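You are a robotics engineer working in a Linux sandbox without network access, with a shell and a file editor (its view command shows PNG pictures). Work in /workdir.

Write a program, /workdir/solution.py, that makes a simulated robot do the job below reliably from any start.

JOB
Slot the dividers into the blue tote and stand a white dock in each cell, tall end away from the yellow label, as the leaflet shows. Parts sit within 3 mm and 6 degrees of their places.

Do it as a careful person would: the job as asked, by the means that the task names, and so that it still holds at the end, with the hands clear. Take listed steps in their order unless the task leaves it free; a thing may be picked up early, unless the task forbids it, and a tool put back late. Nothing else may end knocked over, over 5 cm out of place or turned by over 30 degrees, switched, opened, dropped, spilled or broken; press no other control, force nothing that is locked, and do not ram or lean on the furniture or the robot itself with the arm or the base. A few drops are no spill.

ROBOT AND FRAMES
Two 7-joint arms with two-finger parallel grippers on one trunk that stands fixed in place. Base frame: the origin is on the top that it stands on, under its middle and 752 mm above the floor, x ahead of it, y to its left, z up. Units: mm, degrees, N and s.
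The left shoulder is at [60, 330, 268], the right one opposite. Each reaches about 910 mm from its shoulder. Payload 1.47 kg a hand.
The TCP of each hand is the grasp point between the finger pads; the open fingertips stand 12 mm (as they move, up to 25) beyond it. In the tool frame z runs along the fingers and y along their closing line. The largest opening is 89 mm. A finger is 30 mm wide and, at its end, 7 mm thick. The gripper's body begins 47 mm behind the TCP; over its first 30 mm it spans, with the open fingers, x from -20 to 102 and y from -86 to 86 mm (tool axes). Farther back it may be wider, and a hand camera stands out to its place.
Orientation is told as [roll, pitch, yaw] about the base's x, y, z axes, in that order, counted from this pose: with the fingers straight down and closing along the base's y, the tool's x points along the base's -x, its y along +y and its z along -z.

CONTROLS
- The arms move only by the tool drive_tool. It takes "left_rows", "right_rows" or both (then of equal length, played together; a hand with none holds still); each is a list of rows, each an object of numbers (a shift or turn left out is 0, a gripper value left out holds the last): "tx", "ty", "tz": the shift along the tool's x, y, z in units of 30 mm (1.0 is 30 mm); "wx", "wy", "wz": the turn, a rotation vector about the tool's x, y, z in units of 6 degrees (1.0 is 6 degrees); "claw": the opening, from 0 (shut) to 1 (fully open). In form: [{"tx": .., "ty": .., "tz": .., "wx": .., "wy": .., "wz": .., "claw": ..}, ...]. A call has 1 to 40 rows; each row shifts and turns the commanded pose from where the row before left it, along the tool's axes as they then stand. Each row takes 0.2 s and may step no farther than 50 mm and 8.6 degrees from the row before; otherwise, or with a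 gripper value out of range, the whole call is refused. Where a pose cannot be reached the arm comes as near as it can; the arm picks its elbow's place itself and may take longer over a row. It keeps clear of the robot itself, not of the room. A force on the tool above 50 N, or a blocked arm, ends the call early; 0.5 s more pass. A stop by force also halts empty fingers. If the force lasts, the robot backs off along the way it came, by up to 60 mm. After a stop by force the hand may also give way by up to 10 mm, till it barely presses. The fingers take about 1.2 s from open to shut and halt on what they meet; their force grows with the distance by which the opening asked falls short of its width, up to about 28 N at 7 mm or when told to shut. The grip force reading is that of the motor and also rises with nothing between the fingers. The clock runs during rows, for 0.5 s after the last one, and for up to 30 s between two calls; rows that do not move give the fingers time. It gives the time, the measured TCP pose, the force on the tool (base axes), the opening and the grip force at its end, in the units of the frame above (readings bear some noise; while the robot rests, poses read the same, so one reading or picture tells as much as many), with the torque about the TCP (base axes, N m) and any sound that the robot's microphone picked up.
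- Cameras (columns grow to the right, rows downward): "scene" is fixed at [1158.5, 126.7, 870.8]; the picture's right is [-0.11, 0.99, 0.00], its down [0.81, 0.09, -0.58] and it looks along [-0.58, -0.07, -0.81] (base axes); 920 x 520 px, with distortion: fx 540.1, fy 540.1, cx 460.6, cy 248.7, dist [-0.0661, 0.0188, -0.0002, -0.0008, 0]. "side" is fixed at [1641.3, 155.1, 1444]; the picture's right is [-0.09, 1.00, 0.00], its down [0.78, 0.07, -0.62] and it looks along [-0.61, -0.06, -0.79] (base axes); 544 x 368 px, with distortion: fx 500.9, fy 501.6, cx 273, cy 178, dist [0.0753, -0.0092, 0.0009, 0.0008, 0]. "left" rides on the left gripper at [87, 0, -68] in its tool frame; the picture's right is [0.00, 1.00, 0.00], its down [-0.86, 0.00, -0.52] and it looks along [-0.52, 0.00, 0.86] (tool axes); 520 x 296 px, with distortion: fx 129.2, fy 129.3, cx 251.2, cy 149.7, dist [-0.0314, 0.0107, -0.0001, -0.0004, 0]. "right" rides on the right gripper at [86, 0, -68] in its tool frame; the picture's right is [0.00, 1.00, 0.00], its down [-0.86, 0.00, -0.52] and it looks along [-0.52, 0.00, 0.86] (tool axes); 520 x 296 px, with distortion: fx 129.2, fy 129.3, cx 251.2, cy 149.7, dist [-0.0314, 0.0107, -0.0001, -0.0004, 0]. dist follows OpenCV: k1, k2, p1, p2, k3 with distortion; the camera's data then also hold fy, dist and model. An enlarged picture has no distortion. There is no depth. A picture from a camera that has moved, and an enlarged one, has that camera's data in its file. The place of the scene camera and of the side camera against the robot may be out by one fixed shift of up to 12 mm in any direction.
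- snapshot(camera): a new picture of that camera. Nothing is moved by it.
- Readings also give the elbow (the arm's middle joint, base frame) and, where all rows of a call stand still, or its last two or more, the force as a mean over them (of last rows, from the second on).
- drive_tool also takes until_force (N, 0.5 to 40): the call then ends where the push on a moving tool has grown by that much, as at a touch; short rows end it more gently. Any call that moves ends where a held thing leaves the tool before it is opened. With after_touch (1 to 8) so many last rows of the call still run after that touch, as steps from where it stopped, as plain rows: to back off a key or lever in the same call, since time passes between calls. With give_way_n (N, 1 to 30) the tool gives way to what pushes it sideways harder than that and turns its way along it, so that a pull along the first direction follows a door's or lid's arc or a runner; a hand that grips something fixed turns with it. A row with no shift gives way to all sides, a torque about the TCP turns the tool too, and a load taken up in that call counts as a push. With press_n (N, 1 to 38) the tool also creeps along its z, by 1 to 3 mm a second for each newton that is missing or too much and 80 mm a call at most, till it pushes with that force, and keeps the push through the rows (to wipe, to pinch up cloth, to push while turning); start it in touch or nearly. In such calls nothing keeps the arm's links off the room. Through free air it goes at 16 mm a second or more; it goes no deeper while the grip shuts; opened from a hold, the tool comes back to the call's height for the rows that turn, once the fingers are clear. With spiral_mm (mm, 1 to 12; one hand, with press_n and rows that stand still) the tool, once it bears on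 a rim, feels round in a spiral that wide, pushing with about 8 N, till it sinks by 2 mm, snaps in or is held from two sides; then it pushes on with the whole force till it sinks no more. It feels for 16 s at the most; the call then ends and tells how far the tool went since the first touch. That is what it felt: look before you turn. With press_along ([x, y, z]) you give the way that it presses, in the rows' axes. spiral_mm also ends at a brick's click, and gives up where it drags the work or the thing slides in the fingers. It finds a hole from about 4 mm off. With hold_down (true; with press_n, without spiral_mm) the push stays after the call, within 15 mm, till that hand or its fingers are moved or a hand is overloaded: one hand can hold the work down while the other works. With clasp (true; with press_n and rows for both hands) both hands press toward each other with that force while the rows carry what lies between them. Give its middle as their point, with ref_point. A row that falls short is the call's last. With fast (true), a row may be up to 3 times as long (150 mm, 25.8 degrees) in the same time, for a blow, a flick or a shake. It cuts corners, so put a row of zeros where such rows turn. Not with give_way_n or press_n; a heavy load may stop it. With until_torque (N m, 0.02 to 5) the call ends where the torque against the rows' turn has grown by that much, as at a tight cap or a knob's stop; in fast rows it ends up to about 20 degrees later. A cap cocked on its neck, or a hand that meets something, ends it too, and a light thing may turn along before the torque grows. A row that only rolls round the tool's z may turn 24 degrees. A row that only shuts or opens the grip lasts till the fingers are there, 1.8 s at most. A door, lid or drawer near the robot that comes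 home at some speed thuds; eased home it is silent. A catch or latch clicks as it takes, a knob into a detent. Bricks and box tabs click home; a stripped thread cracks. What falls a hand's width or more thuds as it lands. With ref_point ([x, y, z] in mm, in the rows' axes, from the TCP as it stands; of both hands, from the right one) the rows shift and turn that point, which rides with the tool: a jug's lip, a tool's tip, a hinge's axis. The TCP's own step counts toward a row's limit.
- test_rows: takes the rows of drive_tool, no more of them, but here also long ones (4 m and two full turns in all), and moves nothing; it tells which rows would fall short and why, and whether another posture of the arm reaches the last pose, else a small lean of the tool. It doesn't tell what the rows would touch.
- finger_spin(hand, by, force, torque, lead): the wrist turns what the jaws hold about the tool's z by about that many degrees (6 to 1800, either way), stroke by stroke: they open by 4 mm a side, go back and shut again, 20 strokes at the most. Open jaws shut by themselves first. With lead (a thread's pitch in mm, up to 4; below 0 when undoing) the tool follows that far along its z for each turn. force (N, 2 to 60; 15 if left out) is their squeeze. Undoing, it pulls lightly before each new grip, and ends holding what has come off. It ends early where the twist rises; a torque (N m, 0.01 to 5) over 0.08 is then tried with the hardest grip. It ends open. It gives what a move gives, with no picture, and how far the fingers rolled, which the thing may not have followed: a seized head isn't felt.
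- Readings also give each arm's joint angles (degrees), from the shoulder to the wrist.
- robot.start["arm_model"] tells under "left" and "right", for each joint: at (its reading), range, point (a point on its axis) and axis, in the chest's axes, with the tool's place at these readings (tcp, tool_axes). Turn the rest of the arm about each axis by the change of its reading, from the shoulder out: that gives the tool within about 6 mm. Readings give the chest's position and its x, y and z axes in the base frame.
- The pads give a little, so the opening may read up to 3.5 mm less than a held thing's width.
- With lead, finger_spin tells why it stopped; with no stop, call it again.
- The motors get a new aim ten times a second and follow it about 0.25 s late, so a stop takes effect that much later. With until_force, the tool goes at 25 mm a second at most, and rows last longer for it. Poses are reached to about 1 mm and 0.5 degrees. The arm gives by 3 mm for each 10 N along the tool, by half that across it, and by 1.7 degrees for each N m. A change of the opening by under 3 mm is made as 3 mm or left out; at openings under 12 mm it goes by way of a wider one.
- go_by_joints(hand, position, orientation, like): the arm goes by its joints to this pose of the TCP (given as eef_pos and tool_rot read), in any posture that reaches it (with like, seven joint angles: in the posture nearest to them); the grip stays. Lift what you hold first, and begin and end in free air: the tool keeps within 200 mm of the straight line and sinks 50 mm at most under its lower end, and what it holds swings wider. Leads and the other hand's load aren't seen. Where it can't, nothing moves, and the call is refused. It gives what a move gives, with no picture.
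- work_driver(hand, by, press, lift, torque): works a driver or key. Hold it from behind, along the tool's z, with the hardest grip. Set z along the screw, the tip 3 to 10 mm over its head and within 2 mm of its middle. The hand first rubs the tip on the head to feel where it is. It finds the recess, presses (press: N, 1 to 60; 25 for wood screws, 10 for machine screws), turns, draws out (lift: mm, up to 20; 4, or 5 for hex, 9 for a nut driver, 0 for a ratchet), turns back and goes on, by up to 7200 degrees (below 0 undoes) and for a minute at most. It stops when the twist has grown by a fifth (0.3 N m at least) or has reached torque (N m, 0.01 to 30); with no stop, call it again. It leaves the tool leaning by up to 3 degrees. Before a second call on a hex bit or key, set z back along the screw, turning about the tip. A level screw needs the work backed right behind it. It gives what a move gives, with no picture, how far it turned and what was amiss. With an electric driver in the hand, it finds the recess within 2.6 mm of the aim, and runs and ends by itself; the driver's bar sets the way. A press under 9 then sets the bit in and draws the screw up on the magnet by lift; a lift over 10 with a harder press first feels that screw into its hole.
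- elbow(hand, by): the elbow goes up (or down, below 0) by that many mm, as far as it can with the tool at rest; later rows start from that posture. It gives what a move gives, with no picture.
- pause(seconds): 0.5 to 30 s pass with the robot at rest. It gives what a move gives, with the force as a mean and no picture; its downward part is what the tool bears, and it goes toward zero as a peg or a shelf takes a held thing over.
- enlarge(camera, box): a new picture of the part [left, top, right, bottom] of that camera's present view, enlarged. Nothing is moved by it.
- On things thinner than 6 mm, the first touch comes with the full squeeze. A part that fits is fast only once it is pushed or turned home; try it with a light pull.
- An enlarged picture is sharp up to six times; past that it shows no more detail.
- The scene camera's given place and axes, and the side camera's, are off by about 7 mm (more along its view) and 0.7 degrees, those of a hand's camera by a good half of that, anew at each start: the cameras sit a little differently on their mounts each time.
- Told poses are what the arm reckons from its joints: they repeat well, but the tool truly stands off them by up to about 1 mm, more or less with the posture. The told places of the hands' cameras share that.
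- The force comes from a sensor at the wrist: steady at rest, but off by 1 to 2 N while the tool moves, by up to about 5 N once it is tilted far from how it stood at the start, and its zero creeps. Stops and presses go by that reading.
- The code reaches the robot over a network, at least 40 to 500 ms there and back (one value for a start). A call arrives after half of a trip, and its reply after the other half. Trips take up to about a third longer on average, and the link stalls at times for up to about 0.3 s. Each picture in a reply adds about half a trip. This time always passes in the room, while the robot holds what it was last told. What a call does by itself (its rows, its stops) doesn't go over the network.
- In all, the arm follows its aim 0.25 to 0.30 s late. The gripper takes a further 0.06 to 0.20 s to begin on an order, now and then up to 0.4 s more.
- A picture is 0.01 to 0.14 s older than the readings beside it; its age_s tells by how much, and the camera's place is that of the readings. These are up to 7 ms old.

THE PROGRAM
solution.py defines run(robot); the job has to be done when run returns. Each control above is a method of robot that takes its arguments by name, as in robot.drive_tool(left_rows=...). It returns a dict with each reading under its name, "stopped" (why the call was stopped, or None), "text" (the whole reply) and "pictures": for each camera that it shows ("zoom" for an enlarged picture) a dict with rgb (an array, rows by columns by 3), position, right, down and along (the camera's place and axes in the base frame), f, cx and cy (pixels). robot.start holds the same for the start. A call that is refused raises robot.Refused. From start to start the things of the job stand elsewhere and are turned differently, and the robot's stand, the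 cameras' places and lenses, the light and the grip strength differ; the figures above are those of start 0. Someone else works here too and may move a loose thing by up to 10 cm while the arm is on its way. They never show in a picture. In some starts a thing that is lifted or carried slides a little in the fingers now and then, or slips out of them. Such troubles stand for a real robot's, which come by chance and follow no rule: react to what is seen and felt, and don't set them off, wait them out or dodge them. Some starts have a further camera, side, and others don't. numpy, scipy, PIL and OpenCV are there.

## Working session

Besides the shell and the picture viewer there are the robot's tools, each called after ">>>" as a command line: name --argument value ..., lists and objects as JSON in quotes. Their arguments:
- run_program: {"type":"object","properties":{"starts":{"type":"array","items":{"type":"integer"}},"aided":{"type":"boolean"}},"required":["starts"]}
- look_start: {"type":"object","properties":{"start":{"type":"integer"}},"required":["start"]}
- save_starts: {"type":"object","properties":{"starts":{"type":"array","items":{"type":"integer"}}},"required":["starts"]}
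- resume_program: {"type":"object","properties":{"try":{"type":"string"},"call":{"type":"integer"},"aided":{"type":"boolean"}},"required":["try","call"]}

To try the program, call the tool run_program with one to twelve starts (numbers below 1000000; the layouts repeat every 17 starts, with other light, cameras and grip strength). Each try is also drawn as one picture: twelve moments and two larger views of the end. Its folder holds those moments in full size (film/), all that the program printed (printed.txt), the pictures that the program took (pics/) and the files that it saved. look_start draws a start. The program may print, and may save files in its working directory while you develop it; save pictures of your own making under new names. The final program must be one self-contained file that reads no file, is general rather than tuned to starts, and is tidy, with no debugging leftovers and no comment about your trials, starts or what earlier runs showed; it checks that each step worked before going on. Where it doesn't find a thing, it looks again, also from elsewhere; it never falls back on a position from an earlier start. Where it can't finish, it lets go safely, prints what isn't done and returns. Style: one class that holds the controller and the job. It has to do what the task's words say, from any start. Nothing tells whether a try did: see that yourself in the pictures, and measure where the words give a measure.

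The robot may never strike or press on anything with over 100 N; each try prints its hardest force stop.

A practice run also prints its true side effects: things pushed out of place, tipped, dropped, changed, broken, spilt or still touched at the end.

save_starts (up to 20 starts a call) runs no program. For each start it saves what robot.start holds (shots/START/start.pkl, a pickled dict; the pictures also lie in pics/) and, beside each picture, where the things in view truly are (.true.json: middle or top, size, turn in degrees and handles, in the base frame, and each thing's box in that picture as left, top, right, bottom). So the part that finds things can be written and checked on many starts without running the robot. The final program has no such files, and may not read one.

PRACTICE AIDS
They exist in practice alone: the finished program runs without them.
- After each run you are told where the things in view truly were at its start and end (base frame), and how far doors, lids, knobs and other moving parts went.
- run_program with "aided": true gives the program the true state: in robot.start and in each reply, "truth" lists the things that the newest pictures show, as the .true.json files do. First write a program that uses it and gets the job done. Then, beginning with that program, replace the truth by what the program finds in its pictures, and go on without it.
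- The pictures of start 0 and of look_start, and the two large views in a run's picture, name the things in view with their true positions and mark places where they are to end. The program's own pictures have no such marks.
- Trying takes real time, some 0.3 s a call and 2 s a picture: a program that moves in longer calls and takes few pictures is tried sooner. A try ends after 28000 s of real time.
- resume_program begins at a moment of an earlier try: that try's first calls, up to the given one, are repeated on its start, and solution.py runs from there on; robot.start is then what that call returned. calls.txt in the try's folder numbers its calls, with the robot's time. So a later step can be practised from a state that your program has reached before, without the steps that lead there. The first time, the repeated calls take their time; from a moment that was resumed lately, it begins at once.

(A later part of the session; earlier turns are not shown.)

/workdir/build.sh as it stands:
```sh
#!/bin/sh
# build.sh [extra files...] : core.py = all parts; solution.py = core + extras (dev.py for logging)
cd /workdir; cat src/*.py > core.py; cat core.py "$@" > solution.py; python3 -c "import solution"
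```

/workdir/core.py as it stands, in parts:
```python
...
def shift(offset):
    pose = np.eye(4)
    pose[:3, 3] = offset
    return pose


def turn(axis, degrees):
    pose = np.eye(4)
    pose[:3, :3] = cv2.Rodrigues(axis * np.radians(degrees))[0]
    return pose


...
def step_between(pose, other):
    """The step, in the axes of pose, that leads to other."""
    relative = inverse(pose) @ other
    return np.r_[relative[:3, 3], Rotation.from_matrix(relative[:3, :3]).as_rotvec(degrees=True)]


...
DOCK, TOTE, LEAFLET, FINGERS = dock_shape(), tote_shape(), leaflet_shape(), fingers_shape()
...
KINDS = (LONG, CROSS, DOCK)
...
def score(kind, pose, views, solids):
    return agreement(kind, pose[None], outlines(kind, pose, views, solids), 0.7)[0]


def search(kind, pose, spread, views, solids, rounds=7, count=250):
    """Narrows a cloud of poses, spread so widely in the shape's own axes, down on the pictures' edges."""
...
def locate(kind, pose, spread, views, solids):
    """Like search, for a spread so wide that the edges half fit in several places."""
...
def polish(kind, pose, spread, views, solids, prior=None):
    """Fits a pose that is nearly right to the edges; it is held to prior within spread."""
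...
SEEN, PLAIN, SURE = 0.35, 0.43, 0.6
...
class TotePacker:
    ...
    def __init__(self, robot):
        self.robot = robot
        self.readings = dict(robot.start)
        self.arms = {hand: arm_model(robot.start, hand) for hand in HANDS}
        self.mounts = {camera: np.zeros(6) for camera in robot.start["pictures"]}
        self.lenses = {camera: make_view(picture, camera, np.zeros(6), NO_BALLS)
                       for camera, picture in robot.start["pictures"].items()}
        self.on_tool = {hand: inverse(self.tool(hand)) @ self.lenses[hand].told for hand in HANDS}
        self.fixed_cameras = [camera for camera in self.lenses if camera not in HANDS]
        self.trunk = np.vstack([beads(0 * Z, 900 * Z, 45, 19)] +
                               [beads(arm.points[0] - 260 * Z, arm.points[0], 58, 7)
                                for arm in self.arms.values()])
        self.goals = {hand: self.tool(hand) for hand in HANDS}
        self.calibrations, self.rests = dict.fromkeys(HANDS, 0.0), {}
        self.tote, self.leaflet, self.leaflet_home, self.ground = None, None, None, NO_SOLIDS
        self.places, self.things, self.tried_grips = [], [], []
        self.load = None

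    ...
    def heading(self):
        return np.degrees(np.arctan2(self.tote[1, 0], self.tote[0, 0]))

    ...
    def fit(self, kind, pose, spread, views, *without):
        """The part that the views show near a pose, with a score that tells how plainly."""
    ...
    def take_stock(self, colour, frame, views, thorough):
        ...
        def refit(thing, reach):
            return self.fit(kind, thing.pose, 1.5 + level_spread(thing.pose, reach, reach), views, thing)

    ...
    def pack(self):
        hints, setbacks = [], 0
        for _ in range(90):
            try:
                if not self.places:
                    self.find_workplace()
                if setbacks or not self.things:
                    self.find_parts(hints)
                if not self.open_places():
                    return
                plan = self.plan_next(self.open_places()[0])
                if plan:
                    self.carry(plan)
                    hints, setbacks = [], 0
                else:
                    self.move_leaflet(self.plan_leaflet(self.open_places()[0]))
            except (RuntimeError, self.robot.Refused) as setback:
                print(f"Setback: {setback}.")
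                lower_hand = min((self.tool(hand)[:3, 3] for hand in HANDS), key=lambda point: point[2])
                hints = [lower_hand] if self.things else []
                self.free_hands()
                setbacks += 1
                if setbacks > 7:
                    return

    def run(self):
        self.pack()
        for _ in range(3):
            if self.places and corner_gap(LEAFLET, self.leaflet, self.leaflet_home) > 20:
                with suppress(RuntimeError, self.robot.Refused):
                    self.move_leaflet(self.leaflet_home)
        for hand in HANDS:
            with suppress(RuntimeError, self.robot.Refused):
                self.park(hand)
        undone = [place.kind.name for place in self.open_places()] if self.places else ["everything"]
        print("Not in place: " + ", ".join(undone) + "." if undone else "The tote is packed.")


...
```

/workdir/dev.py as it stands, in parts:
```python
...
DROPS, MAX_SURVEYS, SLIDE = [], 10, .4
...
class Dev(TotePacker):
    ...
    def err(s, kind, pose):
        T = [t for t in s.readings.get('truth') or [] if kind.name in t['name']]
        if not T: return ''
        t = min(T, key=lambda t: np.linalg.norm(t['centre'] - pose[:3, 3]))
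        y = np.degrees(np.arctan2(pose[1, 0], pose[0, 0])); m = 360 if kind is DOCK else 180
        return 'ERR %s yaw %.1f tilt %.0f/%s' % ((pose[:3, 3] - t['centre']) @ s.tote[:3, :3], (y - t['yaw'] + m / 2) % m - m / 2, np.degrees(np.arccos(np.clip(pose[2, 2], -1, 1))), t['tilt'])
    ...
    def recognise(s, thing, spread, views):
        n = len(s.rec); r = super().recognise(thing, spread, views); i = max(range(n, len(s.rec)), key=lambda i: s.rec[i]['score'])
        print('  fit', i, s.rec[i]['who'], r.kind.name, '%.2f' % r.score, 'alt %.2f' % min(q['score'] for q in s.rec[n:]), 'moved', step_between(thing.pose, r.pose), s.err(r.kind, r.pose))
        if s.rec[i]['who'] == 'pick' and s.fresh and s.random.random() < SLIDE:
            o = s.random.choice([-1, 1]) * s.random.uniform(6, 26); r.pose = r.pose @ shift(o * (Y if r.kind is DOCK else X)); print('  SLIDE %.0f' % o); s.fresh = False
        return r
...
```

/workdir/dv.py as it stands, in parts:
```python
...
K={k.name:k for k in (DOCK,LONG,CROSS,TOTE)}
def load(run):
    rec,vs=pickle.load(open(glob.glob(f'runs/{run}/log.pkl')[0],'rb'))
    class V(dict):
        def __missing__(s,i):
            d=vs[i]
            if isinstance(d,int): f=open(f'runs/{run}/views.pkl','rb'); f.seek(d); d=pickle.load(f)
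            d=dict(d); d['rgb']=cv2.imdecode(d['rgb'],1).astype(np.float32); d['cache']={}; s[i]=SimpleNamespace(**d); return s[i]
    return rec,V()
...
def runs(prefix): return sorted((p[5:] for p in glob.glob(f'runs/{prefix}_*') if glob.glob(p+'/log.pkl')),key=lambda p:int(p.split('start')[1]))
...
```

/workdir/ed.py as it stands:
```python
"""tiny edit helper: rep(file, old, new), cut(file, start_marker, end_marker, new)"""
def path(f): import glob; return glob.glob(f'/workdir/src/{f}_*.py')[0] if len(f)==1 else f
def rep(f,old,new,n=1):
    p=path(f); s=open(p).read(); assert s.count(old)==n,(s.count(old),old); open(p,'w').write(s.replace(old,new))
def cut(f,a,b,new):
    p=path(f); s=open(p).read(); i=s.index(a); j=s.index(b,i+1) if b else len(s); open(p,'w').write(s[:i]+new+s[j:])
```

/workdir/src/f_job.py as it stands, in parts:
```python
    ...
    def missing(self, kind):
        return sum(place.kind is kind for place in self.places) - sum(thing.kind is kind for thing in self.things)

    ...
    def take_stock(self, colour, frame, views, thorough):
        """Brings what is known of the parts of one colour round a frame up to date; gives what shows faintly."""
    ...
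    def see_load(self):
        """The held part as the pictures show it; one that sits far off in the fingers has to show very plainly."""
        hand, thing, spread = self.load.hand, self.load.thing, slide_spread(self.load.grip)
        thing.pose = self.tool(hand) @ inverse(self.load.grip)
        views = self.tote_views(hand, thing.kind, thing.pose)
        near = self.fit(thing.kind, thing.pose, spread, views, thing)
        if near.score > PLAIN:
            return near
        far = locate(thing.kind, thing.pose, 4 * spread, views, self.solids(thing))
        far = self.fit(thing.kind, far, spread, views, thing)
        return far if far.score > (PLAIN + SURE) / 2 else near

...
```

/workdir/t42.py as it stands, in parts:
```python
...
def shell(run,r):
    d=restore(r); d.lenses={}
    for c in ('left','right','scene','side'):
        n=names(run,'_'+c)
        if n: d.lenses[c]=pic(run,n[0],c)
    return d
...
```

>>> run_program --starts '[258,259,260,261,262,263,264,265]' --aided true

```text
start 258: the program ran to its end; ended at 283 s after 187 calls; force stops 0; side effects: none; picture: runs/038_start258/film.png
truly, at the start (base frame, mm): long divider middle [260.0, -131.0, 20.0], turned 0.0 degrees; long divider middle [260.0, -93.0, 20.0], turned 0.0 degrees; long divider middle [260.0, -55.0, 20.0], turned 0.0 degrees; cross divider middle [740.0, -131.0, 20.0], turned 0.0 degrees; cross divider middle [740.0, -93.0, 20.0], turned 0.0 degrees; white charging dock middle [333.0, -287.0, 27.0], turned 4.0 degrees; white charging dock middle [253.0, -287.0, 27.0], turned 0.0 degrees; white charging dock middle [181.0, -287.0, 27.0], turned 3.0 degrees; white charging dock middle [332.0, -199.0, 27.0], turned 4.0 degrees; white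 charging dock middle [256.0, -199.0, 27.0], turned 1.0 degrees; white charging dock middle [180.0, -199.0, 27.0], turned -3.0 degrees; white charging dock middle [667.0, -287.0, 27.0], turned 1.0 degrees; white charging dock middle [743.0, -287.0, 27.0], turned 3.0 degrees; white charging dock middle [821.0, -287.0, 27.0], turned 4.0 degrees; white charging dock middle [667.0, -199.0, 27.0], turned 3.0 degrees; white charging dock middle [743.0, -199.0, 27.0], turned -2.0 degrees
truly, at the end (base frame, mm): long divider middle [550.0, -195.0, 24.0], turned -90.0 degrees; long divider middle [499.0, -195.0, 24.0], turned -90.0 degrees; long divider middle [447.0, -195.0, 24.0], turned -90.0 degrees; cross divider middle [752.0, -131.0, 20.0], turned 0.0 degrees; cross divider middle [740.0, -93.0, 20.0], turned 0.0 degrees; white charging dock middle [333.0, -287.0, 27.0], turned 4.0 degrees; white charging dock middle [253.0, -287.0, 27.0], turned 0.0 degrees; white charging dock middle [181.0, -287.0, 27.0], turned 3.0 degrees; white charging dock middle [332.0, -199.0, 27.0], turned 4.0 degrees; white charging dock middle [256.0, -199.0, 27.0], turned 1.0 degrees; white charging dock middle [180.0, -199.0, 27.0], turned -3.0 degrees; white charging dock middle [667.0, -287.0, 27.0], turned 1.0 degrees; white charging dock middle [743.0, -287.0, 27.0], turned 3.0 degrees; white charging dock middle [821.0, -287.0, 27.0], turned 4.0 degrees; white charging dock middle [667.0, -199.0, 27.0], turned 3.0 degrees; white charging dock middle [743.0, -199.0, 27.0], turned -2.0 degrees

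start 259: the program ran to its end; ended at 286 s after 231 calls; force stops 0; side effects: none; picture: runs/038_start259/film.png
truly, at the start (base frame, mm): long divider middle [359.0, 72.0, 22.0], turned 50.0 degrees; long divider middle [330.0, 97.0, 22.0], turned 50.0 degrees; long divider middle [301.0, 121.0, 22.0], turned 50.0 degrees; cross divider middle [669.0, 438.0, 22.0], turned 50.0 degrees; cross divider middle [640.0, 463.0, 22.0], turned 50.0 degrees; white charging dock middle [525.0, 27.0, 29.0], turned 54.0 degrees; white charging dock middle [473.0, -34.0, 29.0], turned 49.0 degrees; white charging dock middle [446.0, -116.0, 29.0], turned -9.0 degrees; white charging dock middle [457.0, 84.0, 29.0], turned 53.0 degrees; white charging dock middle [408.0, 25.0, 29.0], turned 51.0 degrees; white charging dock middle [349.0, -42.0, 29.0], turned 14.0 degrees; white charging dock middle [741.0, 282.0, 29.0], turned 51.0 degrees; white charging dock middle [788.0, 324.0, 29.0], turned 39.0 degrees; white charging dock middle [883.0, 393.0, 29.0], turned -89.0 degrees; white charging dock middle [674.0, 339.0, 29.0], turned 53.0 degrees; white charging dock middle [723.0, 397.0, 29.0], turned 48.0 degrees
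truly, at the end (base frame, mm): long divider middle [530.0, 174.0, 26.0], turned 140.0 degrees; long divider middle [563.0, 213.0, 26.0], turned 140.0 degrees; long divider middle [596.0, 253.0, 26.0], turned 140.0 degrees; cross divider middle [669.0, 438.0, 22.0], turned 50.0 degrees; cross divider middle [652.0, 477.0, 22.0], turned 50.0 degrees; white charging dock middle [525.0, 27.0, 29.0], turned 54.0 degrees; white charging dock middle [473.0, -34.0, 29.0], turned 49.0 degrees; white charging dock middle [446.0, -116.0, 29.0], turned -9.0 degrees; white charging dock middle [457.0, 84.0, 29.0], turned 53.0 degrees; white charging dock middle [408.0, 25.0, 29.0], turned 51.0 degrees; white charging dock middle [349.0, -42.0, 29.0], turned 14.0 degrees; white charging dock middle [741.0, 282.0, 29.0], turned 51.0 degrees; white charging dock middle [788.0, 324.0, 29.0], turned 39.0 degrees; white charging dock middle [883.0, 393.0, 29.0], turned -89.0 degrees; white charging dock middle [674.0, 339.0, 29.0], turned 53.0 degrees; white charging dock middle [723.0, 397.0, 29.0], turned 48.0 degrees

start 260: the program ran to its end; ended at 307 s after 220 calls; force stops 0; side effects: none; picture: runs/038_start260/film.png
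truly, at the start (base frame, mm): long divider middle [358.0, 35.0, 21.0], turned 38.0 degrees; long divider middle [335.0, 65.0, 21.0], turned 38.0 degrees; long divider middle [311.0, 95.0, 21.0], turned 38.0 degrees; cross divider middle [736.0, 331.0, 21.0], turned 38.0 degrees; cross divider middle [712.0, 361.0, 21.0], turned 38.0 degrees; white charging dock middle [512.0, -43.0, 28.0], turned 43.0 degrees; white charging dock middle [449.0, -92.0, 28.0], turned 38.0 degrees; white charging dock middle [382.0, -176.0, 28.0], turned 56.0 degrees; white charging dock middle [457.0, 26.0, 28.0], turned 42.0 degrees; white charging dock middle [397.0, -21.0, 28.0], turned 39.0 degrees; white charging dock middle [337.0, -68.0, 28.0], turned 35.0 degrees; white charging dock middle [775.0, 163.0, 28.0], turned 39.0 degrees; white charging dock middle [859.0, 157.0, 26.0], turned 33.0 degrees; white charging dock middle [702.0, 415.0, 28.0], turned 105.0 degrees; white charging dock middle [721.0, 233.0, 28.0], turned 42.0 degrees; white charging dock middle [780.0, 279.0, 28.0], turned 36.0 degrees
truly, at the end (base frame, mm): long divider middle [545.0, 100.0, 25.0], turned 128.0 degrees; long divider middle [586.0, 132.0, 25.0], turned -52.0 degrees; long divider middle [627.0, 164.0, 25.0], turned 128.0 degrees; cross divider middle [736.0, 331.0, 21.0], turned 38.0 degrees; cross divider middle [697.0, 348.0, 21.0], turned 38.0 degrees; white charging dock middle [512.0, -43.0, 28.0], turned 43.0 degrees; white charging dock middle [449.0, -92.0, 28.0], turned 38.0 degrees; white charging dock middle [382.0, -176.0, 28.0], turned 56.0 degrees; white charging dock middle [457.0, 26.0, 28.0], turned 42.0 degrees; white charging dock middle [397.0, -21.0, 28.0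], turned 39.0 degrees; white charging dock middle [337.0, -68.0, 28.0], turned 35.0 degrees; white charging dock middle [775.0, 163.0, 28.0], turned 39.0 degrees; white charging dock middle [859.0, 157.0, 26.0], turned 33.0 degrees; white charging dock middle [702.0, 415.0, 28.0], turned 105.0 degrees; white charging dock middle [721.0, 233.0, 28.0], turned 42.0 degrees; white charging dock middle [780.0, 279.0, 28.0], turned 36.0 degrees

start 261: the program ran to its end; ended at 220 s after 163 calls; force stops 0; side effects: none; picture: runs/038_start261/film.png
truly, at the start (base frame, mm): long divider middle [340.0, 42.0, 20.0], turned 42.0 degrees; long divider middle [315.0, 71.0, 20.0], turned 42.0 degrees; long divider middle [290.0, 99.0, 20.0], turned 42.0 degrees; cross divider middle [699.0, 361.0, 20.0], turned 42.0 degrees; cross divider middle [674.0, 389.0, 20.0], turned 42.0 degrees; white charging dock middle [498.0, -26.0, 27.0], turned 46.0 degrees; white charging dock middle [461.0, -97.0, 27.0], turned 33.0 degrees; white charging dock middle [384.0, -127.0, 27.0], turned 45.0 degrees; white charging dock middle [440.0, 40.0, 27.0], turned 45.0 degrees; white charging dock middle [382.0, -11.0, 27.0], turned 43.0 degrees; white charging dock middle [325.0, -62.0, 27.0], turned 39.0 degrees; white charging dock middle [786.0, 137.0, 23.0], turned 10.0 degrees; white charging dock middle [805.0, 246.0, 27.0], turned 45.0 degrees; white charging dock middle [864.0, 298.0, 27.0], turned 46.0 degrees; white charging dock middle [691.0, 262.0, 27.0], turned 45.0 degrees; white charging dock middle [747.0, 312.0, 27.0], turned 39.0 degrees
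truly, at the end (base frame, mm): long divider middle [340.0, 42.0, 20.0], turned 42.0 degrees; long divider middle [324.0, 79.0, 20.0], turned 42.0 degrees; long divider middle [600.0, 187.0, 24.0], turned 132.0 degrees; cross divider middle [699.0, 361.0, 20.0], turned 42.0 degrees; cross divider middle [674.0, 389.0, 20.0], turned 42.0 degrees; white charging dock middle [498.0, -26.0, 27.0], turned 46.0 degrees; white charging dock middle [461.0, -97.0, 27.0], turned 33.0 degrees; white charging dock middle [384.0, -127.0, 27.0], turned 45.0 degrees; white charging dock middle [440.0, 40.0, 27.0], turned 45.0 degrees; white charging dock middle [382.0, -11.0, 27.0], turned 43.0 degrees; white charging dock middle [325.0, -62.0, 27.0], turned 39.0 degrees; white charging dock middle [786.0, 137.0, 23.0], turned 10.0 degrees; white charging dock middle [805.0, 246.0, 27.0], turned 45.0 degrees; white charging dock middle [864.0, 298.0, 27.0], turned 46.0 degrees; white charging dock middle [691.0, 262.0, 27.0], turned 45.0 degrees; white charging dock middle [747.0, 312.0, 27.0], turned 39.0 degrees

start 262: the program ran to its end; ended at 307 s after 178 calls; force stops 0; side effects: none; picture: runs/038_start262/film.png
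truly, at the start (base frame, mm): long divider middle [368.0, 115.0, 21.0], turned 50.0 degrees; long divider middle [339.0, 139.0, 21.0], turned 50.0 degrees; long divider middle [310.0, 164.0, 21.0], turned 50.0 degrees; cross divider middle [678.0, 481.0, 21.0], turned 50.0 degrees; cross divider middle [649.0, 506.0, 21.0], turned 50.0 degrees; white charging dock middle [561.0, 64.0, 28.0], turned -122.0 degrees; white charging dock middle [483.0, 9.0, 28.0], turned 49.0 degrees; white charging dock middle [436.0, -46.0, 28.0], turned 53.0 degrees; white charging dock middle [467.0, 126.0, 28.0], turned 54.0 degrees; white charging dock middle [417.0, 68.0, 28.0], turned 51.0 degrees; white charging dock middle [368.0, 10.0, 28.0], turned 47.0 degrees; white charging dock middle [750.0, 325.0, 28.0], turned 51.0 degrees; white charging dock middle [799.0, 383.0, 28.0], turned 53.0 degrees; white charging dock middle [849.0, 443.0, 28.0], turned 54.0 degrees; white charging dock middle [683.0, 383.0, 28.0], turned 53.0 degrees; white charging dock middle [732.0, 440.0, 28.0], turned 48.0 degrees
truly, at the end (base frame, mm): long divider middle [539.0, 218.0, 25.0], turned 140.0 degrees; long divider middle [572.0, 257.0, 25.0], turned 140.0 degrees; long divider middle [605.0, 297.0, 25.0], turned 140.0 degrees; cross divider middle [678.0, 481.0, 21.0], turned 50.0 degrees; cross divider middle [544.0, 280.0, 25.0], turned 50.0 degrees; white charging dock middle [561.0, 64.0, 28.0], turned -122.0 degrees; white charging dock middle [483.0, 9.0, 28.0], turned 49.0 degrees; white charging dock middle [436.0, -46.0, 28.0], turned 53.0 degrees; white charging dock middle [467.0, 126.0, 28.0], turned 54.0 degrees; white charging dock middle [417.0, 68.0, 28.0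], turned 51.0 degrees; white charging dock middle [368.0, 10.0, 28.0], turned 47.0 degrees; white charging dock middle [750.0, 325.0, 28.0], turned 51.0 degrees; white charging dock middle [799.0, 383.0, 28.0], turned 53.0 degrees; white charging dock middle [849.0, 443.0, 28.0], turned 54.0 degrees; white charging dock middle [683.0, 383.0, 28.0], turned 53.0 degrees; white charging dock middle [702.0, 443.0, 28.0], turned 50.0 degrees

start 263: the program ran to its end; ended at 294 s after 231 calls; force stops 0; side effects: none; picture: runs/038_start263/film.png
truly, at the start (base frame, mm): long divider middle [402.0, 35.0, 18.0], turned 48.0 degrees; long divider middle [373.0, 60.0, 18.0], turned 48.0 degrees; long divider middle [345.0, 85.0, 18.0], turned 48.0 degrees; cross divider middle [723.0, 391.0, 18.0], turned 48.0 degrees; cross divider middle [694.0, 417.0, 18.0], turned 48.0 degrees; white charging dock middle [582.0, 3.0, 25.0], turned -136.0 degrees; white charging dock middle [513.0, -75.0, 25.0], turned 48.0 degrees; white charging dock middle [465.0, -128.0, 25.0], turned 51.0 degrees; white charging dock middle [483.0, 57.0, 25.0], turned -26.0 degrees; white charging dock middle [450.0, -14.0, 25.0], turned 49.0 degrees; white charging dock middle [399.0, -70.0, 25.0], turned 45.0 degrees; white charging dock middle [790.0, 233.0, 25.0], turned 49.0 degrees; white charging dock middle [854.0, 265.0, 25.0], turned -122.0 degrees; white charging dock middle [916.0, 330.0, 25.0], turned -2.0 degrees; white charging dock middle [725.0, 292.0, 25.0], turned 51.0 degrees; white charging dock middle [775.0, 348.0, 25.0], turned 46.0 degrees
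truly, at the end (base frame, mm): long divider middle [576.0, 132.0, 22.0], turned 138.0 degrees; long divider middle [610.0, 170.0, 22.0], turned 138.0 degrees; long divider middle [645.0, 208.0, 22.0], turned 138.0 degrees; cross divider middle [723.0, 391.0, 18.0], turned 48.0 degrees; cross divider middle [711.0, 438.0, 24.0], turned 48.0 degrees; white charging dock middle [582.0, 3.0, 25.0], turned -136.0 degrees; white charging dock middle [513.0, -75.0, 25.0], turned 48.0 degrees; white charging dock middle [465.0, -128.0, 25.0], turned 51.0 degrees; white charging dock middle [483.0, 57.0, 25.0], turned -26.0 degrees; white charging dock middle [450.0, -14.0, 25.0], turned 49.0 degrees; white charging dock middle [399.0, -70.0, 25.0], turned 45.0 degrees; white charging dock middle [790.0, 233.0, 25.0], turned 49.0 degrees; white charging dock middle [854.0, 265.0, 25.0], turned -122.0 degrees; white charging dock middle [916.0, 330.0, 25.0], turned -2.0 degrees; white charging dock middle [707.0, 268.0, 25.0], turned 49.0 degrees; white charging dock middle [775.0, 348.0, 25.0], turned 46.0 degrees

start 264: the program ran to its end; ended at 719 s after 531 calls; force stops 0; side effects: none; picture: runs/038_start264/film.png
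truly, at the start (base frame, mm): long divider middle [464.0, -200.0, 25.0], turned 89.0 degrees; long divider middle [426.0, -199.0, 25.0], turned 89.0 degrees; long divider middle [388.0, -198.0, 25.0], turned 89.0 degrees; cross divider middle [473.0, 280.0, 25.0], turned 89.0 degrees; cross divider middle [435.0, 281.0, 25.0], turned 89.0 degrees; white charging dock middle [621.0, -130.0, 32.0], turned 93.0 degrees; white charging dock middle [619.0, -209.0, 32.0], turned 89.0 degrees; white charging dock middle [620.0, -330.0, 30.0], turned -44.0 degrees; white charging dock middle [533.0, -128.0, 32.0], turned 93.0 degrees; white charging dock middle [532.0, -205.0, 32.0], turned 90.0 degrees; white charging dock middle [530.0, -281.0, 32.0], turned 86.0 degrees; white charging dock middle [668.0, 209.0, 31.0], turned 96.0 degrees; white charging dock middle [651.0, 287.0, 32.0], turned -63.0 degrees; white charging dock middle [661.0, 375.0, 32.0], turned -139.0 degrees; white charging dock middle [539.0, 207.0, 32.0], turned 92.0 degrees; white charging dock middle [552.0, 286.0, 32.0], turned 169.0 degrees
truly, at the end (base frame, mm): long divider middle [532.0, -13.0, 29.0], turned 179.0 degrees; long divider middle [533.0, 38.0, 29.0], turned 179.0 degrees; long divider middle [534.0, 90.0, 29.0], turned 179.0 degrees; cross divider middle [570.0, 37.0, 29.0], turned 89.0 degrees; cross divider middle [496.0, 39.0, 29.0], turned 89.0 degrees; white charging dock middle [606.0, 10.0, 36.0], turned 89.0 degrees; white charging dock middle [534.0, 116.0, 36.0], turned 90.0 degrees; white charging dock middle [533.0, 64.0, 36.0], turned 88.0 degrees; white charging dock middle [533.0, 13.0, 36.0], turned 90.0 degrees; white charging dock middle [459.0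, 66.0, 36.0], turned 90.0 degrees; white charging dock middle [457.0, -36.0, 36.0], turned 90.0 degrees; white charging dock middle [607.0, 114.0, 36.0], turned 88.0 degrees; white charging dock middle [605.0, -41.0, 36.0], turned 89.0 degrees; white charging dock middle [606.0, 61.0, 36.0], turned 88.0 degrees; white charging dock middle [531.0, -39.0, 36.0], turned 90.0 degrees; white charging dock middle [461.0, 117.0, 36.0], turned 90.0 degrees

start 265: the program ran to its end; ended at 395 s after 285 calls; force stops 0; side effects: none; picture: runs/038_start265/film.png
truly, at the start (base frame, mm): long divider middle [341.0, 93.0, 16.0], turned 41.0 degrees; long divider middle [316.0, 122.0, 16.0], turned 41.0 degrees; long divider middle [291.0, 151.0, 16.0], turned 41.0 degrees; cross divider middle [703.0, 408.0, 16.0], turned 41.0 degrees; cross divider middle [678.0, 437.0, 16.0], turned 41.0 degrees; white charging dock middle [498.0, 24.0, 23.0], turned 45.0 degrees; white charging dock middle [438.0, -29.0, 23.0], turned 41.0 degrees; white charging dock middle [383.0, -76.0, 23.0], turned 44.0 degrees; white charging dock middle [440.0, 90.0, 23.0], turned 45.0 degrees; white charging dock middle [382.0, 40.0, 23.0], turned 42.0 degrees; white charging dock middle [325.0, -10.0, 23.0], turned 38.0 degrees; white charging dock middle [733.0, 233.0, 23.0], turned 28.0 degrees; white charging dock middle [808.0, 293.0, 23.0], turned 44.0 degrees; white charging dock middle [873.0, 331.0, 23.0], turned -124.0 degrees; white charging dock middle [693.0, 310.0, 23.0], turned 44.0 degrees; white charging dock middle [750.0, 359.0, 23.0], turned 39.0 degrees
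truly, at the end (base frame, mm): long divider middle [526.0, 169.0, 20.0], turned 131.0 degrees; long divider middle [565.0, 202.0, 20.0], turned 131.0 degrees; long divider middle [604.0, 236.0, 20.0], turned 131.0 degrees; cross divider middle [703.0, 408.0, 16.0], turned 41.0 degrees; cross divider middle [660.0, 421.0, 16.0], turned 41.0 degrees; white charging dock middle [498.0, 24.0, 23.0], turned 45.0 degrees; white charging dock middle [438.0, -29.0, 23.0], turned 41.0 degrees; white charging dock middle [383.0, -76.0, 23.0], turned 44.0 degrees; white charging dock middle [440.0, 90.0, 23.0], turned 45.0 degrees; white charging dock middle [382.0, 40.0, 23.0], turned 42.0 degrees; white charging dock middle [325.0, -10.0, 23.0], turned 38.0 degrees; white charging dock middle [733.0, 233.0, 23.0], turned 28.0 degrees; white charging dock middle [808.0, 293.0, 23.0], turned 44.0 degrees; white charging dock middle [873.0, 331.0, 23.0], turned -124.0 degrees; white charging dock middle [693.0, 310.0, 23.0], turned 44.0 degrees; white charging dock middle [750.0, 359.0, 23.0], turned 39.0 degrees
```

```bash
cd /workdir; for s in 258 259 261 262; do echo "== $s"; grep -v "anchor\|opening [0-9.]*$\|^    " runs/038_start$s/log.txt | tail -32 | cut -c1-150 | awk 'NR<=14 || NR>24'; done
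```

```text
== 258
  fit 108 pick cross divider 0.65 alt 0.65 moved [-0.8 -1.1  0.  -0.   0.  -0.1] ERR [-1.3  0.4  1.2] yaw 0.0 tilt 0/180
  SLIDE 14
  fit 109 line_up cross divider 0.62 moved [-13.3   0.1   1.2  -0.4  -0.4  -0.1] ERR [0.7 0.3 0.4] yaw 0.0 tilt 1/180
  fit 110 line_up cross divider 0.63 moved [0.6 0.3 0.  0.2 0.  0. ] ERR [0.7 0.4 0.7] yaw 0.0 tilt 0/180
  stop 131 drive_tool stopped in row 12 (right hand): the force on the tool change [0.7 0.5 0.3]
  lower False [-0.1  0.6 42.9] opening 2.4 [ 0.1 -0.3 -0.1]
  fit 111 line_up cross divider 0.64 moved [ 0.7  0.  -0.   0.1  0.  -0. ] ERR [1.5 0.7 0.1] yaw 0.0 tilt 0/180
  stop 139 drive_tool stopped in row 12 (right hand): the force on the tool change [-0.1 -0.7  1.1]
  lower False [-0.3 -0.2 43.8] opening 2.4 [ 0.  -0.3  0. ]
  fit 112 line_up cross divider 0.63 moved [ 0.3 -0.1 -0.3  0.1 -0.   0.1] ERR [1.5 1.1 0.3] yaw 0.1 tilt 0/180
  stop 147 drive_tool stopped in row 12 (right hand): the force on the tool change [ 0.8 -0.4  1.7]
  lower False [-0.3 -0.2 43.3] opening 2.4 [ 0.  -0.4 -0.1]
  fit 113 line_up cross divider 0.70 moved [-0.2 -0.4  1.1 -0.3  0.3  0.1] ERR [1.4 0.7 1.5] yaw 0.2 tilt 0/180
  fit 114 line_up cross divider 0.71 moved [-0.1 -0.3 -0.3  0.   0.3  0.2] ERR [1.5 0.9 1.1] yaw 0.4 tilt 0/180
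  File "solution.py", line 1391, in pack
  File "solution.py", line 1107, in find_parts
  File "solution.py", line 1493, in survey
  File "solution.py", line 1073, in survey
  File "solution.py", line 1083, in take_stock
  File "solution.py", line 1078, in refit
NameError: cannot access free variable 'kind' where it is not associated with a value in enclosing scope
END calls 187 t 282.4 real 305 cpu 21 rss 225
== 259
  fit 114 line_up cross divider 0.45 moved [-5.1 -1.   0.5  0.1 -0.   0.1] ERR [12.8 -1.2 -0.5] yaw -0.1 tilt 0/180
  fit 115 line_up cross divider 0.61 moved [-12.5   0.2  -0.2   0.1   0.1   0. ] ERR [ 0.7 -1.5 -0.6] yaw -0.1 tilt 0/180
  fit 116 line_up cross divider 0.66 moved [-0.2  0.1 -0.1 -0.1  0.   0. ] ERR [ 0.1 -0.9  0. ] yaw -0.1 tilt 0/180
  stop 168 drive_tool stopped in row 12 (left hand): the force on the tool changed [-0.3  0.   1.4]
  lower False [ 0.  -0.5 43.4] opening 2.4 [ 0.2 -0.3 -0.5]
  fit 117 line_up cross divider 0.66 moved [ 0.3  0.3  0.4 -0.1  0.  -0.1] ERR [-0.  -0.5  0.2] yaw -0.3 tilt 0/180
  fit 118 line_up cross divider 0.65 moved [-0.2  0.3 -0.2  0.1  0.   0.1] ERR [ 0.1 -0.9  0.1] yaw -0.3 tilt 0/180
  fit 119 line_up cross divider 0.60 moved [-0.2 -0.4  0.   0.1  0.  -0.1] ERR [ 0.4 -0.5  0. ] yaw -0.2 tilt 0/180
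  stop 186 drive_tool stopped in row 13 (left hand): the force on the tool changed [0.  0.1 1.4]
  lower False [-0.3 -0.9 43. ] opening 2.4 [ 0.2 -0.1 -0.3]
  fit 120 line_up cross divider 0.60 moved [ 0.   0.4  0.   0.  -0.1  0. ] ERR [ 0.2 -0.9 -0.3] yaw -0.2 tilt 0/180
  stop 194 drive_tool stopped in row 12 (left hand): the force on the tool changed [0.  0.  1.3]
  lower False [-0.1  0.3 43.1] opening 2.4 [ 0.4 -0.1 -0.4]
  fit 121 line_up cross divider 0.66 moved [-0.1 -0.1 -0.   0.1 -0.2 -0.1] ERR [ 0.2  0.1 -0.1] yaw -0.3 tilt 0/180
  File "solution.py", line 1391, in pack
  File "solution.py", line 1107, in find_parts
  File "solution.py", line 1493, in survey
  File "solution.py", line 1073, in survey
  File "solution.py", line 1083, in take_stock
  File "solution.py", line 1078, in refit
NameError: cannot access free variable 'kind' where it is not associated with a value in enclosing scope
END calls 231 t 285.2 real 338 cpu 24 rss 227
== 261
  fit 105 line_up long divider 0.53 moved [-0.9 -0.1 -0.2  0.  -0.1 -0. ] ERR [ 0.9 19.1 -1.6] yaw 0.8 tilt 0/0
  stop 94 drive_tool stopped in row 8 (left hand): the force on the tool changed  [ 0.2 -0.2  0.2]
  lower False [ 0.  -0.4 44.2] opening 2.4 [-0.3 -0.2  0.2]
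  fit 106 line_up long divider 0.53 moved [-0.8  0.4 -1.6  0.3  4.4  0. ] ERR [ 0.8 18.5 -2.4] yaw 0.1 tilt 4/4
  fit 107 line_up long divider 0.52 moved [-7.5  0.4  0.2  0.2  0.1 -0.1] ERR [ 0.9 10.7 -1.1] yaw 0.6 tilt 0/1
  fit 108 line_up long divider 0.54 moved [ 0.6 -0.4 -0.1 -0.1  0.1  0.1] ERR [ 0.5 12.3 -1.6] yaw 0.7 tilt 0/1
  stop 112 drive_tool stopped in row 11 (left hand): the force on the tool changed [-0.8  0.3  1.2]
  lower False [ 0.5 -0.1 43.7] opening 2.4 [-0.3 -0.1  0.2]
  fit 109 line_up long divider 0.51 moved [-2.1 -0.  -2.6  0.2  9.7 -0.3] ERR [ 0.8  9.8 -3. ] yaw -0.1 tilt 9/10
  fit 110 line_up long divider 0.53 moved [ 0.7  0.1 -0.6  0.   0.4  0.2] ERR [ 0.6 10.3 -1.3] yaw -0.1 tilt 0/1
  stop 125 drive_tool stopped in row 11 (left hand): the force on the tool changed [0.  0.  0.5]
  lower False [-0.1 -0.6 43.8] opening 2.4 [-0.4 -0.1  0.3]
  fit 111 line_up long divider 0.64 moved [-9.1 -0.2 -3.3 -0.7  7.  -0.4] ERR [ 1.7 -0.5 -3.7] yaw 0.0 tilt 7/8
  fit 112 line_up long divider 0.69 moved [-0.8 -0.6  0.1 -0.2  0.5  0.1] ERR [ 0.8 -0.5 -4.3] yaw -0.2 tilt 0/1
  File "solution.py", line 1391, in pack
  File "solution.py", line 1107, in find_parts
  File "solution.py", line 1493, in survey
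  File "solution.py", line 1073, in survey
  File "solution.py", line 1083, in take_stock
  File "solution.py", line 1078, in refit
NameError: cannot access free variable 'kind' where it is not associated with a value in enclosing scope
END calls 163 t 219.0 real 268 cpu 20 rss 227
== 262
  fit 109 pick long divider 0.66 alt 0.66 moved [-0.3 -0.8  0.  -0.   0.   0. ] ERR [-0.2  1.2  0.1] yaw -0.0 tilt 0/0
  fit 110 line_up long divider 0.73 moved [ 1.4  0.5  1.2  0.1  0.1 -0.3] ERR [0.4 1.7 0.5] yaw 0.4 tilt 0/0
  fit 111 line_up long divider 0.74 moved [ 0.   0.1 -0.   0.1  0.   0.1] ERR [0.1 1.1 0.4] yaw -0.1 tilt 0/0
  lower True [ 0.4 -0.2  0. ] opening 2.5 [-1.2  0.7  4.2]
  fit 112 put long divider 0.71 alt 0.71 moved [-1.  -0.3 -0.  -0.  -0.   0. ] ERR [-0.2  1.   0.1] yaw -0.1 tilt 0/0
  SEATED [-51.1  -1.   21.    0.   -0.   90. ]
PICK 129 cross divider left cost -2.0 0.0 0.0 [ 239.8  102.1   17.    -0.     0.  -179.9] -> [  0.   36.7  21.  180. ] lean 0 w 2.4 t 218.2 real 244 c
  fit 113 pick cross divider 0.55 alt 0.55 moved [-2.1  1.3  0.   0.   0.   0.2] ERR [1.1 2.  0.1] yaw 0.2 tilt 0/180
  fit 114 line_up cross divider 0.71 moved [ 2.  -0.5  0.7 -0.3  0.1 -0. ] ERR [-0.6  1.4  0.1] yaw -0.0 tilt 0/180
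  fit 115 line_up cross divider 0.72 moved [ 0.4 -0.1 -0.1 -0.2  0.  -0.1] ERR [-1.2  1.9  0. ] yaw -0.0 tilt 0/180
  lower True [-0.2 -0.8 -0.9] opening 2.5 [0.3 0.5 1.6]
  fit 116 put cross divider 0.71 alt 0.71 moved [-0.3  0.7 -0.  -0.   0.   0.1] ERR [-0.   2.6  0.1] yaw -0.1 tilt 0/180
  SEATED [   0.3   36.    21.     0.     0.  -179.9]
PICK 156 cross divider left cost -2.0 0.0 0.0 [240.   64.1  17.    0.    0.    0.1] -> [  0.  -36.7  21.   -0. ] lean 0 w 2.4 t 265.0 real 289 cpu 21 
  File "solution.py", line 1391, in pack
  File "solution.py", line 1107, in find_parts
  File "solution.py", line 1493, in survey
  File "solution.py", line 1073, in survey
  File "solution.py", line 1083, in take_stock
  File "solution.py", line 1078, in refit
NameError: cannot access free variable 'kind' where it is not associated with a value in enclosing scope
END calls 178 t 304.7 real 352 cpu 58 rss 226
```

```bash
cd /workdir; python3 - <<'E'
from ed import *
f='src/f_job.py'
rep(f,'return self.fit(kind, thing.pose, 1.5 +','return self.fit(thing.kind, thing.pose, 1.5 +')
rep(f,'except (RuntimeError, self.robot.Refused) as setback','except self.mishaps as setback')
rep(f,'suppress(RuntimeError, self.robot.Refused)','suppress(*self.mishaps)',2)
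rep('src/e_job.py','''        self.robot = robot
''','''        self.robot = robot
        self.mishaps = (RuntimeError, ValueError, cv2.error, robot.Refused)
''')
E
./build.sh dev.py; python3 -m pyflakes core.py; cat > t72.py <<'E'
"""wide in-hand search for dividers"""
from t42 import *
from multiprocessing import Pool
def job(run):
    try: rec,V=load(run)
    except Exception: return []
    out=[]
    for i,r in enumerate(rec):
        if r['who']!='line_up' or 'div' not in r['kind'] or (rec[i-1]['who']=='line_up' and '038' not in run): continue
        kind=K[r['kind']]; T=np.array([t['centre'] for t in r['truth'] if kind.name in t['name']]); err=lambda p:np.linalg.norm(T-p[:3,3],axis=1).min()
        views=[V[k] for k in r['views']]; S=r['solids'].astype(float); sp=r['spread']; F=lambda p:polish(kind,search(kind,p,sp,views,S),sp,views,S,p); sc=lambda p:score(kind,p,views,S)
        t=time.time(); p=F(locate(kind,r['pose'],4*sp,views,S)); t1=time.time(); q=max((F(r['out']@shift(x*X)) for x in (-21,-14,-7,7,14,21)),key=sc)
        out.append((sc(r['out']),err(r['out']),sc(p),err(p),sc(q),err(q),t1-t,time.time()-t1)); V.clear()
    return out
with Pool(2) as p: R=np.array(sum(p.map(job,sum((runs(x) for x in sys.argv[1:]),[]),1),[]))
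np.set_printoptions(precision=2); print(len(R),R.mean(0)); print(R[(R[:,1]>3)|(R[:,2]>R[:,0]+.03)|(R[:,4]>R[:,0]+.03)][:,:6])
E
OMP_NUM_THREADS=1 timeout 570 python3 t72.py 038 035 033
```

```text
229 [0.67 4.17 0.71 1.72 0.71 1.89 0.71 0.26]
[[ 0.54 23.02  0.72  1.66  0.72  1.67]
 [ 0.53 21.32  0.72  1.95  0.72  1.94]
 [ 0.56 13.99  0.72  1.4   0.73  1.21]
 [ 0.32 15.07  0.73  2.36  0.73  2.15]
 [ 0.45 12.89  0.61  1.36  0.66  1.35]
 [ 0.6   0.69  0.6   0.69  0.65  0.66]
 [ 0.61 13.32  0.81  1.54  0.81  1.49]
 [ 0.59 10.33  0.81  1.62  0.81  1.5 ]
 [ 0.6   8.92  0.81  0.62  0.81  0.61]
 [ 0.41 18.54  0.56  1.42  0.56  1.43]
 [ 0.52 20.08  0.67  2.83  0.67  2.81]
 [ 0.53 19.16  0.72  2.41  0.72  2.26]
 [ 0.53 18.67  0.69  1.63  0.69  1.63]
 [ 0.52 10.83  0.7   1.99  0.7   2.07]
 [ 0.54 12.38  0.68  1.82  0.68  1.8 ]
 [ 0.51 10.3   0.63  2.    0.63  2.01]
 [ 0.53 10.4   0.68  1.74  0.68  1.7 ]
 [ 0.64  4.16  0.67  3.84  0.66  3.89]
 [ 0.69  4.39  0.7   4.1   0.69  4.41]
 [ 0.68  4.22  0.68  4.    0.68  4.27]
 [ 0.5   6.84  0.67  2.87  0.67  2.74]
 [ 0.5  14.75  0.71  1.96  0.71  1.92]
 [ 0.5  20.22  0.7   1.09  0.7   1.07]
 [ 0.5  18.81  0.71  1.24  0.71  1.3 ]
 [ 0.5  18.37  0.71  1.17  0.71  1.22]
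 [ 0.55  9.97  0.72  0.81  0.72  0.84]
 [ 0.44 18.37  0.73  0.41  0.73  0.43]
 [ 0.45 15.74  0.73  1.13  0.73  1.21]
 [ 0.49 10.62  0.74  1.05  0.74  1.  ]
 [ 0.51 20.1   0.81  0.98  0.81  0.79]
 [ 0.55 17.04  0.8   0.6   0.81  0.74]
 [ 0.55 16.23  0.81  0.92  0.81  1.  ]
 [ 0.55 16.19  0.82  0.56  0.82  0.4 ]
 [ 0.59 12.09  0.82  1.26  0.82  1.29]
 [ 0.62  9.69  0.82  0.87  0.82  0.68]
 [ 0.62  9.16  0.82  0.29  0.82  0.14]
 [ 0.53 18.37  0.8   1.45  0.8   1.36]
 [ 0.55 16.98  0.81  1.58  0.81  1.45]
 [ 0.57 15.44  0.81  0.9   0.81  0.62]
 [ 0.56 14.92  0.8   1.3   0.8   1.18]
 [ 0.54 12.33  0.8   1.56  0.75  1.34]
 [ 0.59 10.16  0.79  0.92  0.79  0.75]
 [ 0.74  1.33  0.78  1.43  0.74  1.31]
 [ 0.75  0.7   0.8   0.82  0.75  0.77]
 [ 0.4  23.2   0.61  1.33  0.61  2.16]
 [ 0.4  57.15  0.41 60.15  0.41 60.22]
 [ 0.58  3.15  0.58  3.24  0.58  3.35]
 [ 0.45 52.01  0.46 17.14  0.45 52.12]
 [ 0.7   3.67  0.7   3.55  0.7   3.41]
 [ 0.73  3.62  0.73  3.57  0.73  3.77]
 [ 0.8   3.34  0.8   3.36  0.8   3.64]
 [ 0.69  0.38  0.72  0.41  0.72  0.49]
 [ 0.74  3.77  0.74  3.82  0.74  3.62]]
python3.13: No module named pyflakes
```

```bash
cd /workdir; python3 - <<'E'
from ed import *
f='src/f_job.py'
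rep(f,'''        if near.score > PLAIN:
            return near''','''        if thing.kind is DOCK and near.score > PLAIN:
            return near''')
rep(f,'far.score > (PLAIN + SURE) / 2','far.score > max(near.score + 0.05, (PLAIN + SURE) / 2)')
rep('dev.py',"s.random.random() < SLIDE:","s.random.random() < SLIDE * (1 if r.kind is DOCK else .4):")
rep('dev.py',"s.random.uniform(6, 26);","s.random.uniform(6, 26 if r.kind is DOCK else 16);")
E
./build.sh dev.py; cat > t73.py <<'E'
from t42 import *
for run,i in (('035_start248',230),('035_start257',383),('035_start253',160)):
    rec,V=load(run); r=rec[i]; views=[V[k] for k in r['views']]; d=shell(run,r); d.things=[SimpleNamespace(kind=K[k],pose=p,score=s) for k,p,s in r['before']]; frame=shift([*r['point'][:2], d.tote[2, 3]]) @ turn(Z, d.heading())
    print([d.missing(k) for k in KINDS],len(d.take_stock('tan',frame,views,True)+d.take_stock('white',frame,views,True)),[d.missing(k) for k in KINDS],step_between(d.tote,d.things[-1].pose),d.things[-1].score)
E
python3 t73.py
```

```text
[1, 0, 0] 0 [0, 0, 0] [-79.6  -0.9  16.4 -38.9 -36.4  80.2] 0.8703656726521505
[0, 0, 1] 0 [0, 0, 0] [-182.4  -58.5   18.2   10.3 -178.6  -14.5] 0.735877559939168
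[0, 1, 0] 0 [0, 0, 0] [179.9  54.   24.4 -91.3   9.2  11.2] 0.8634937630472771
```

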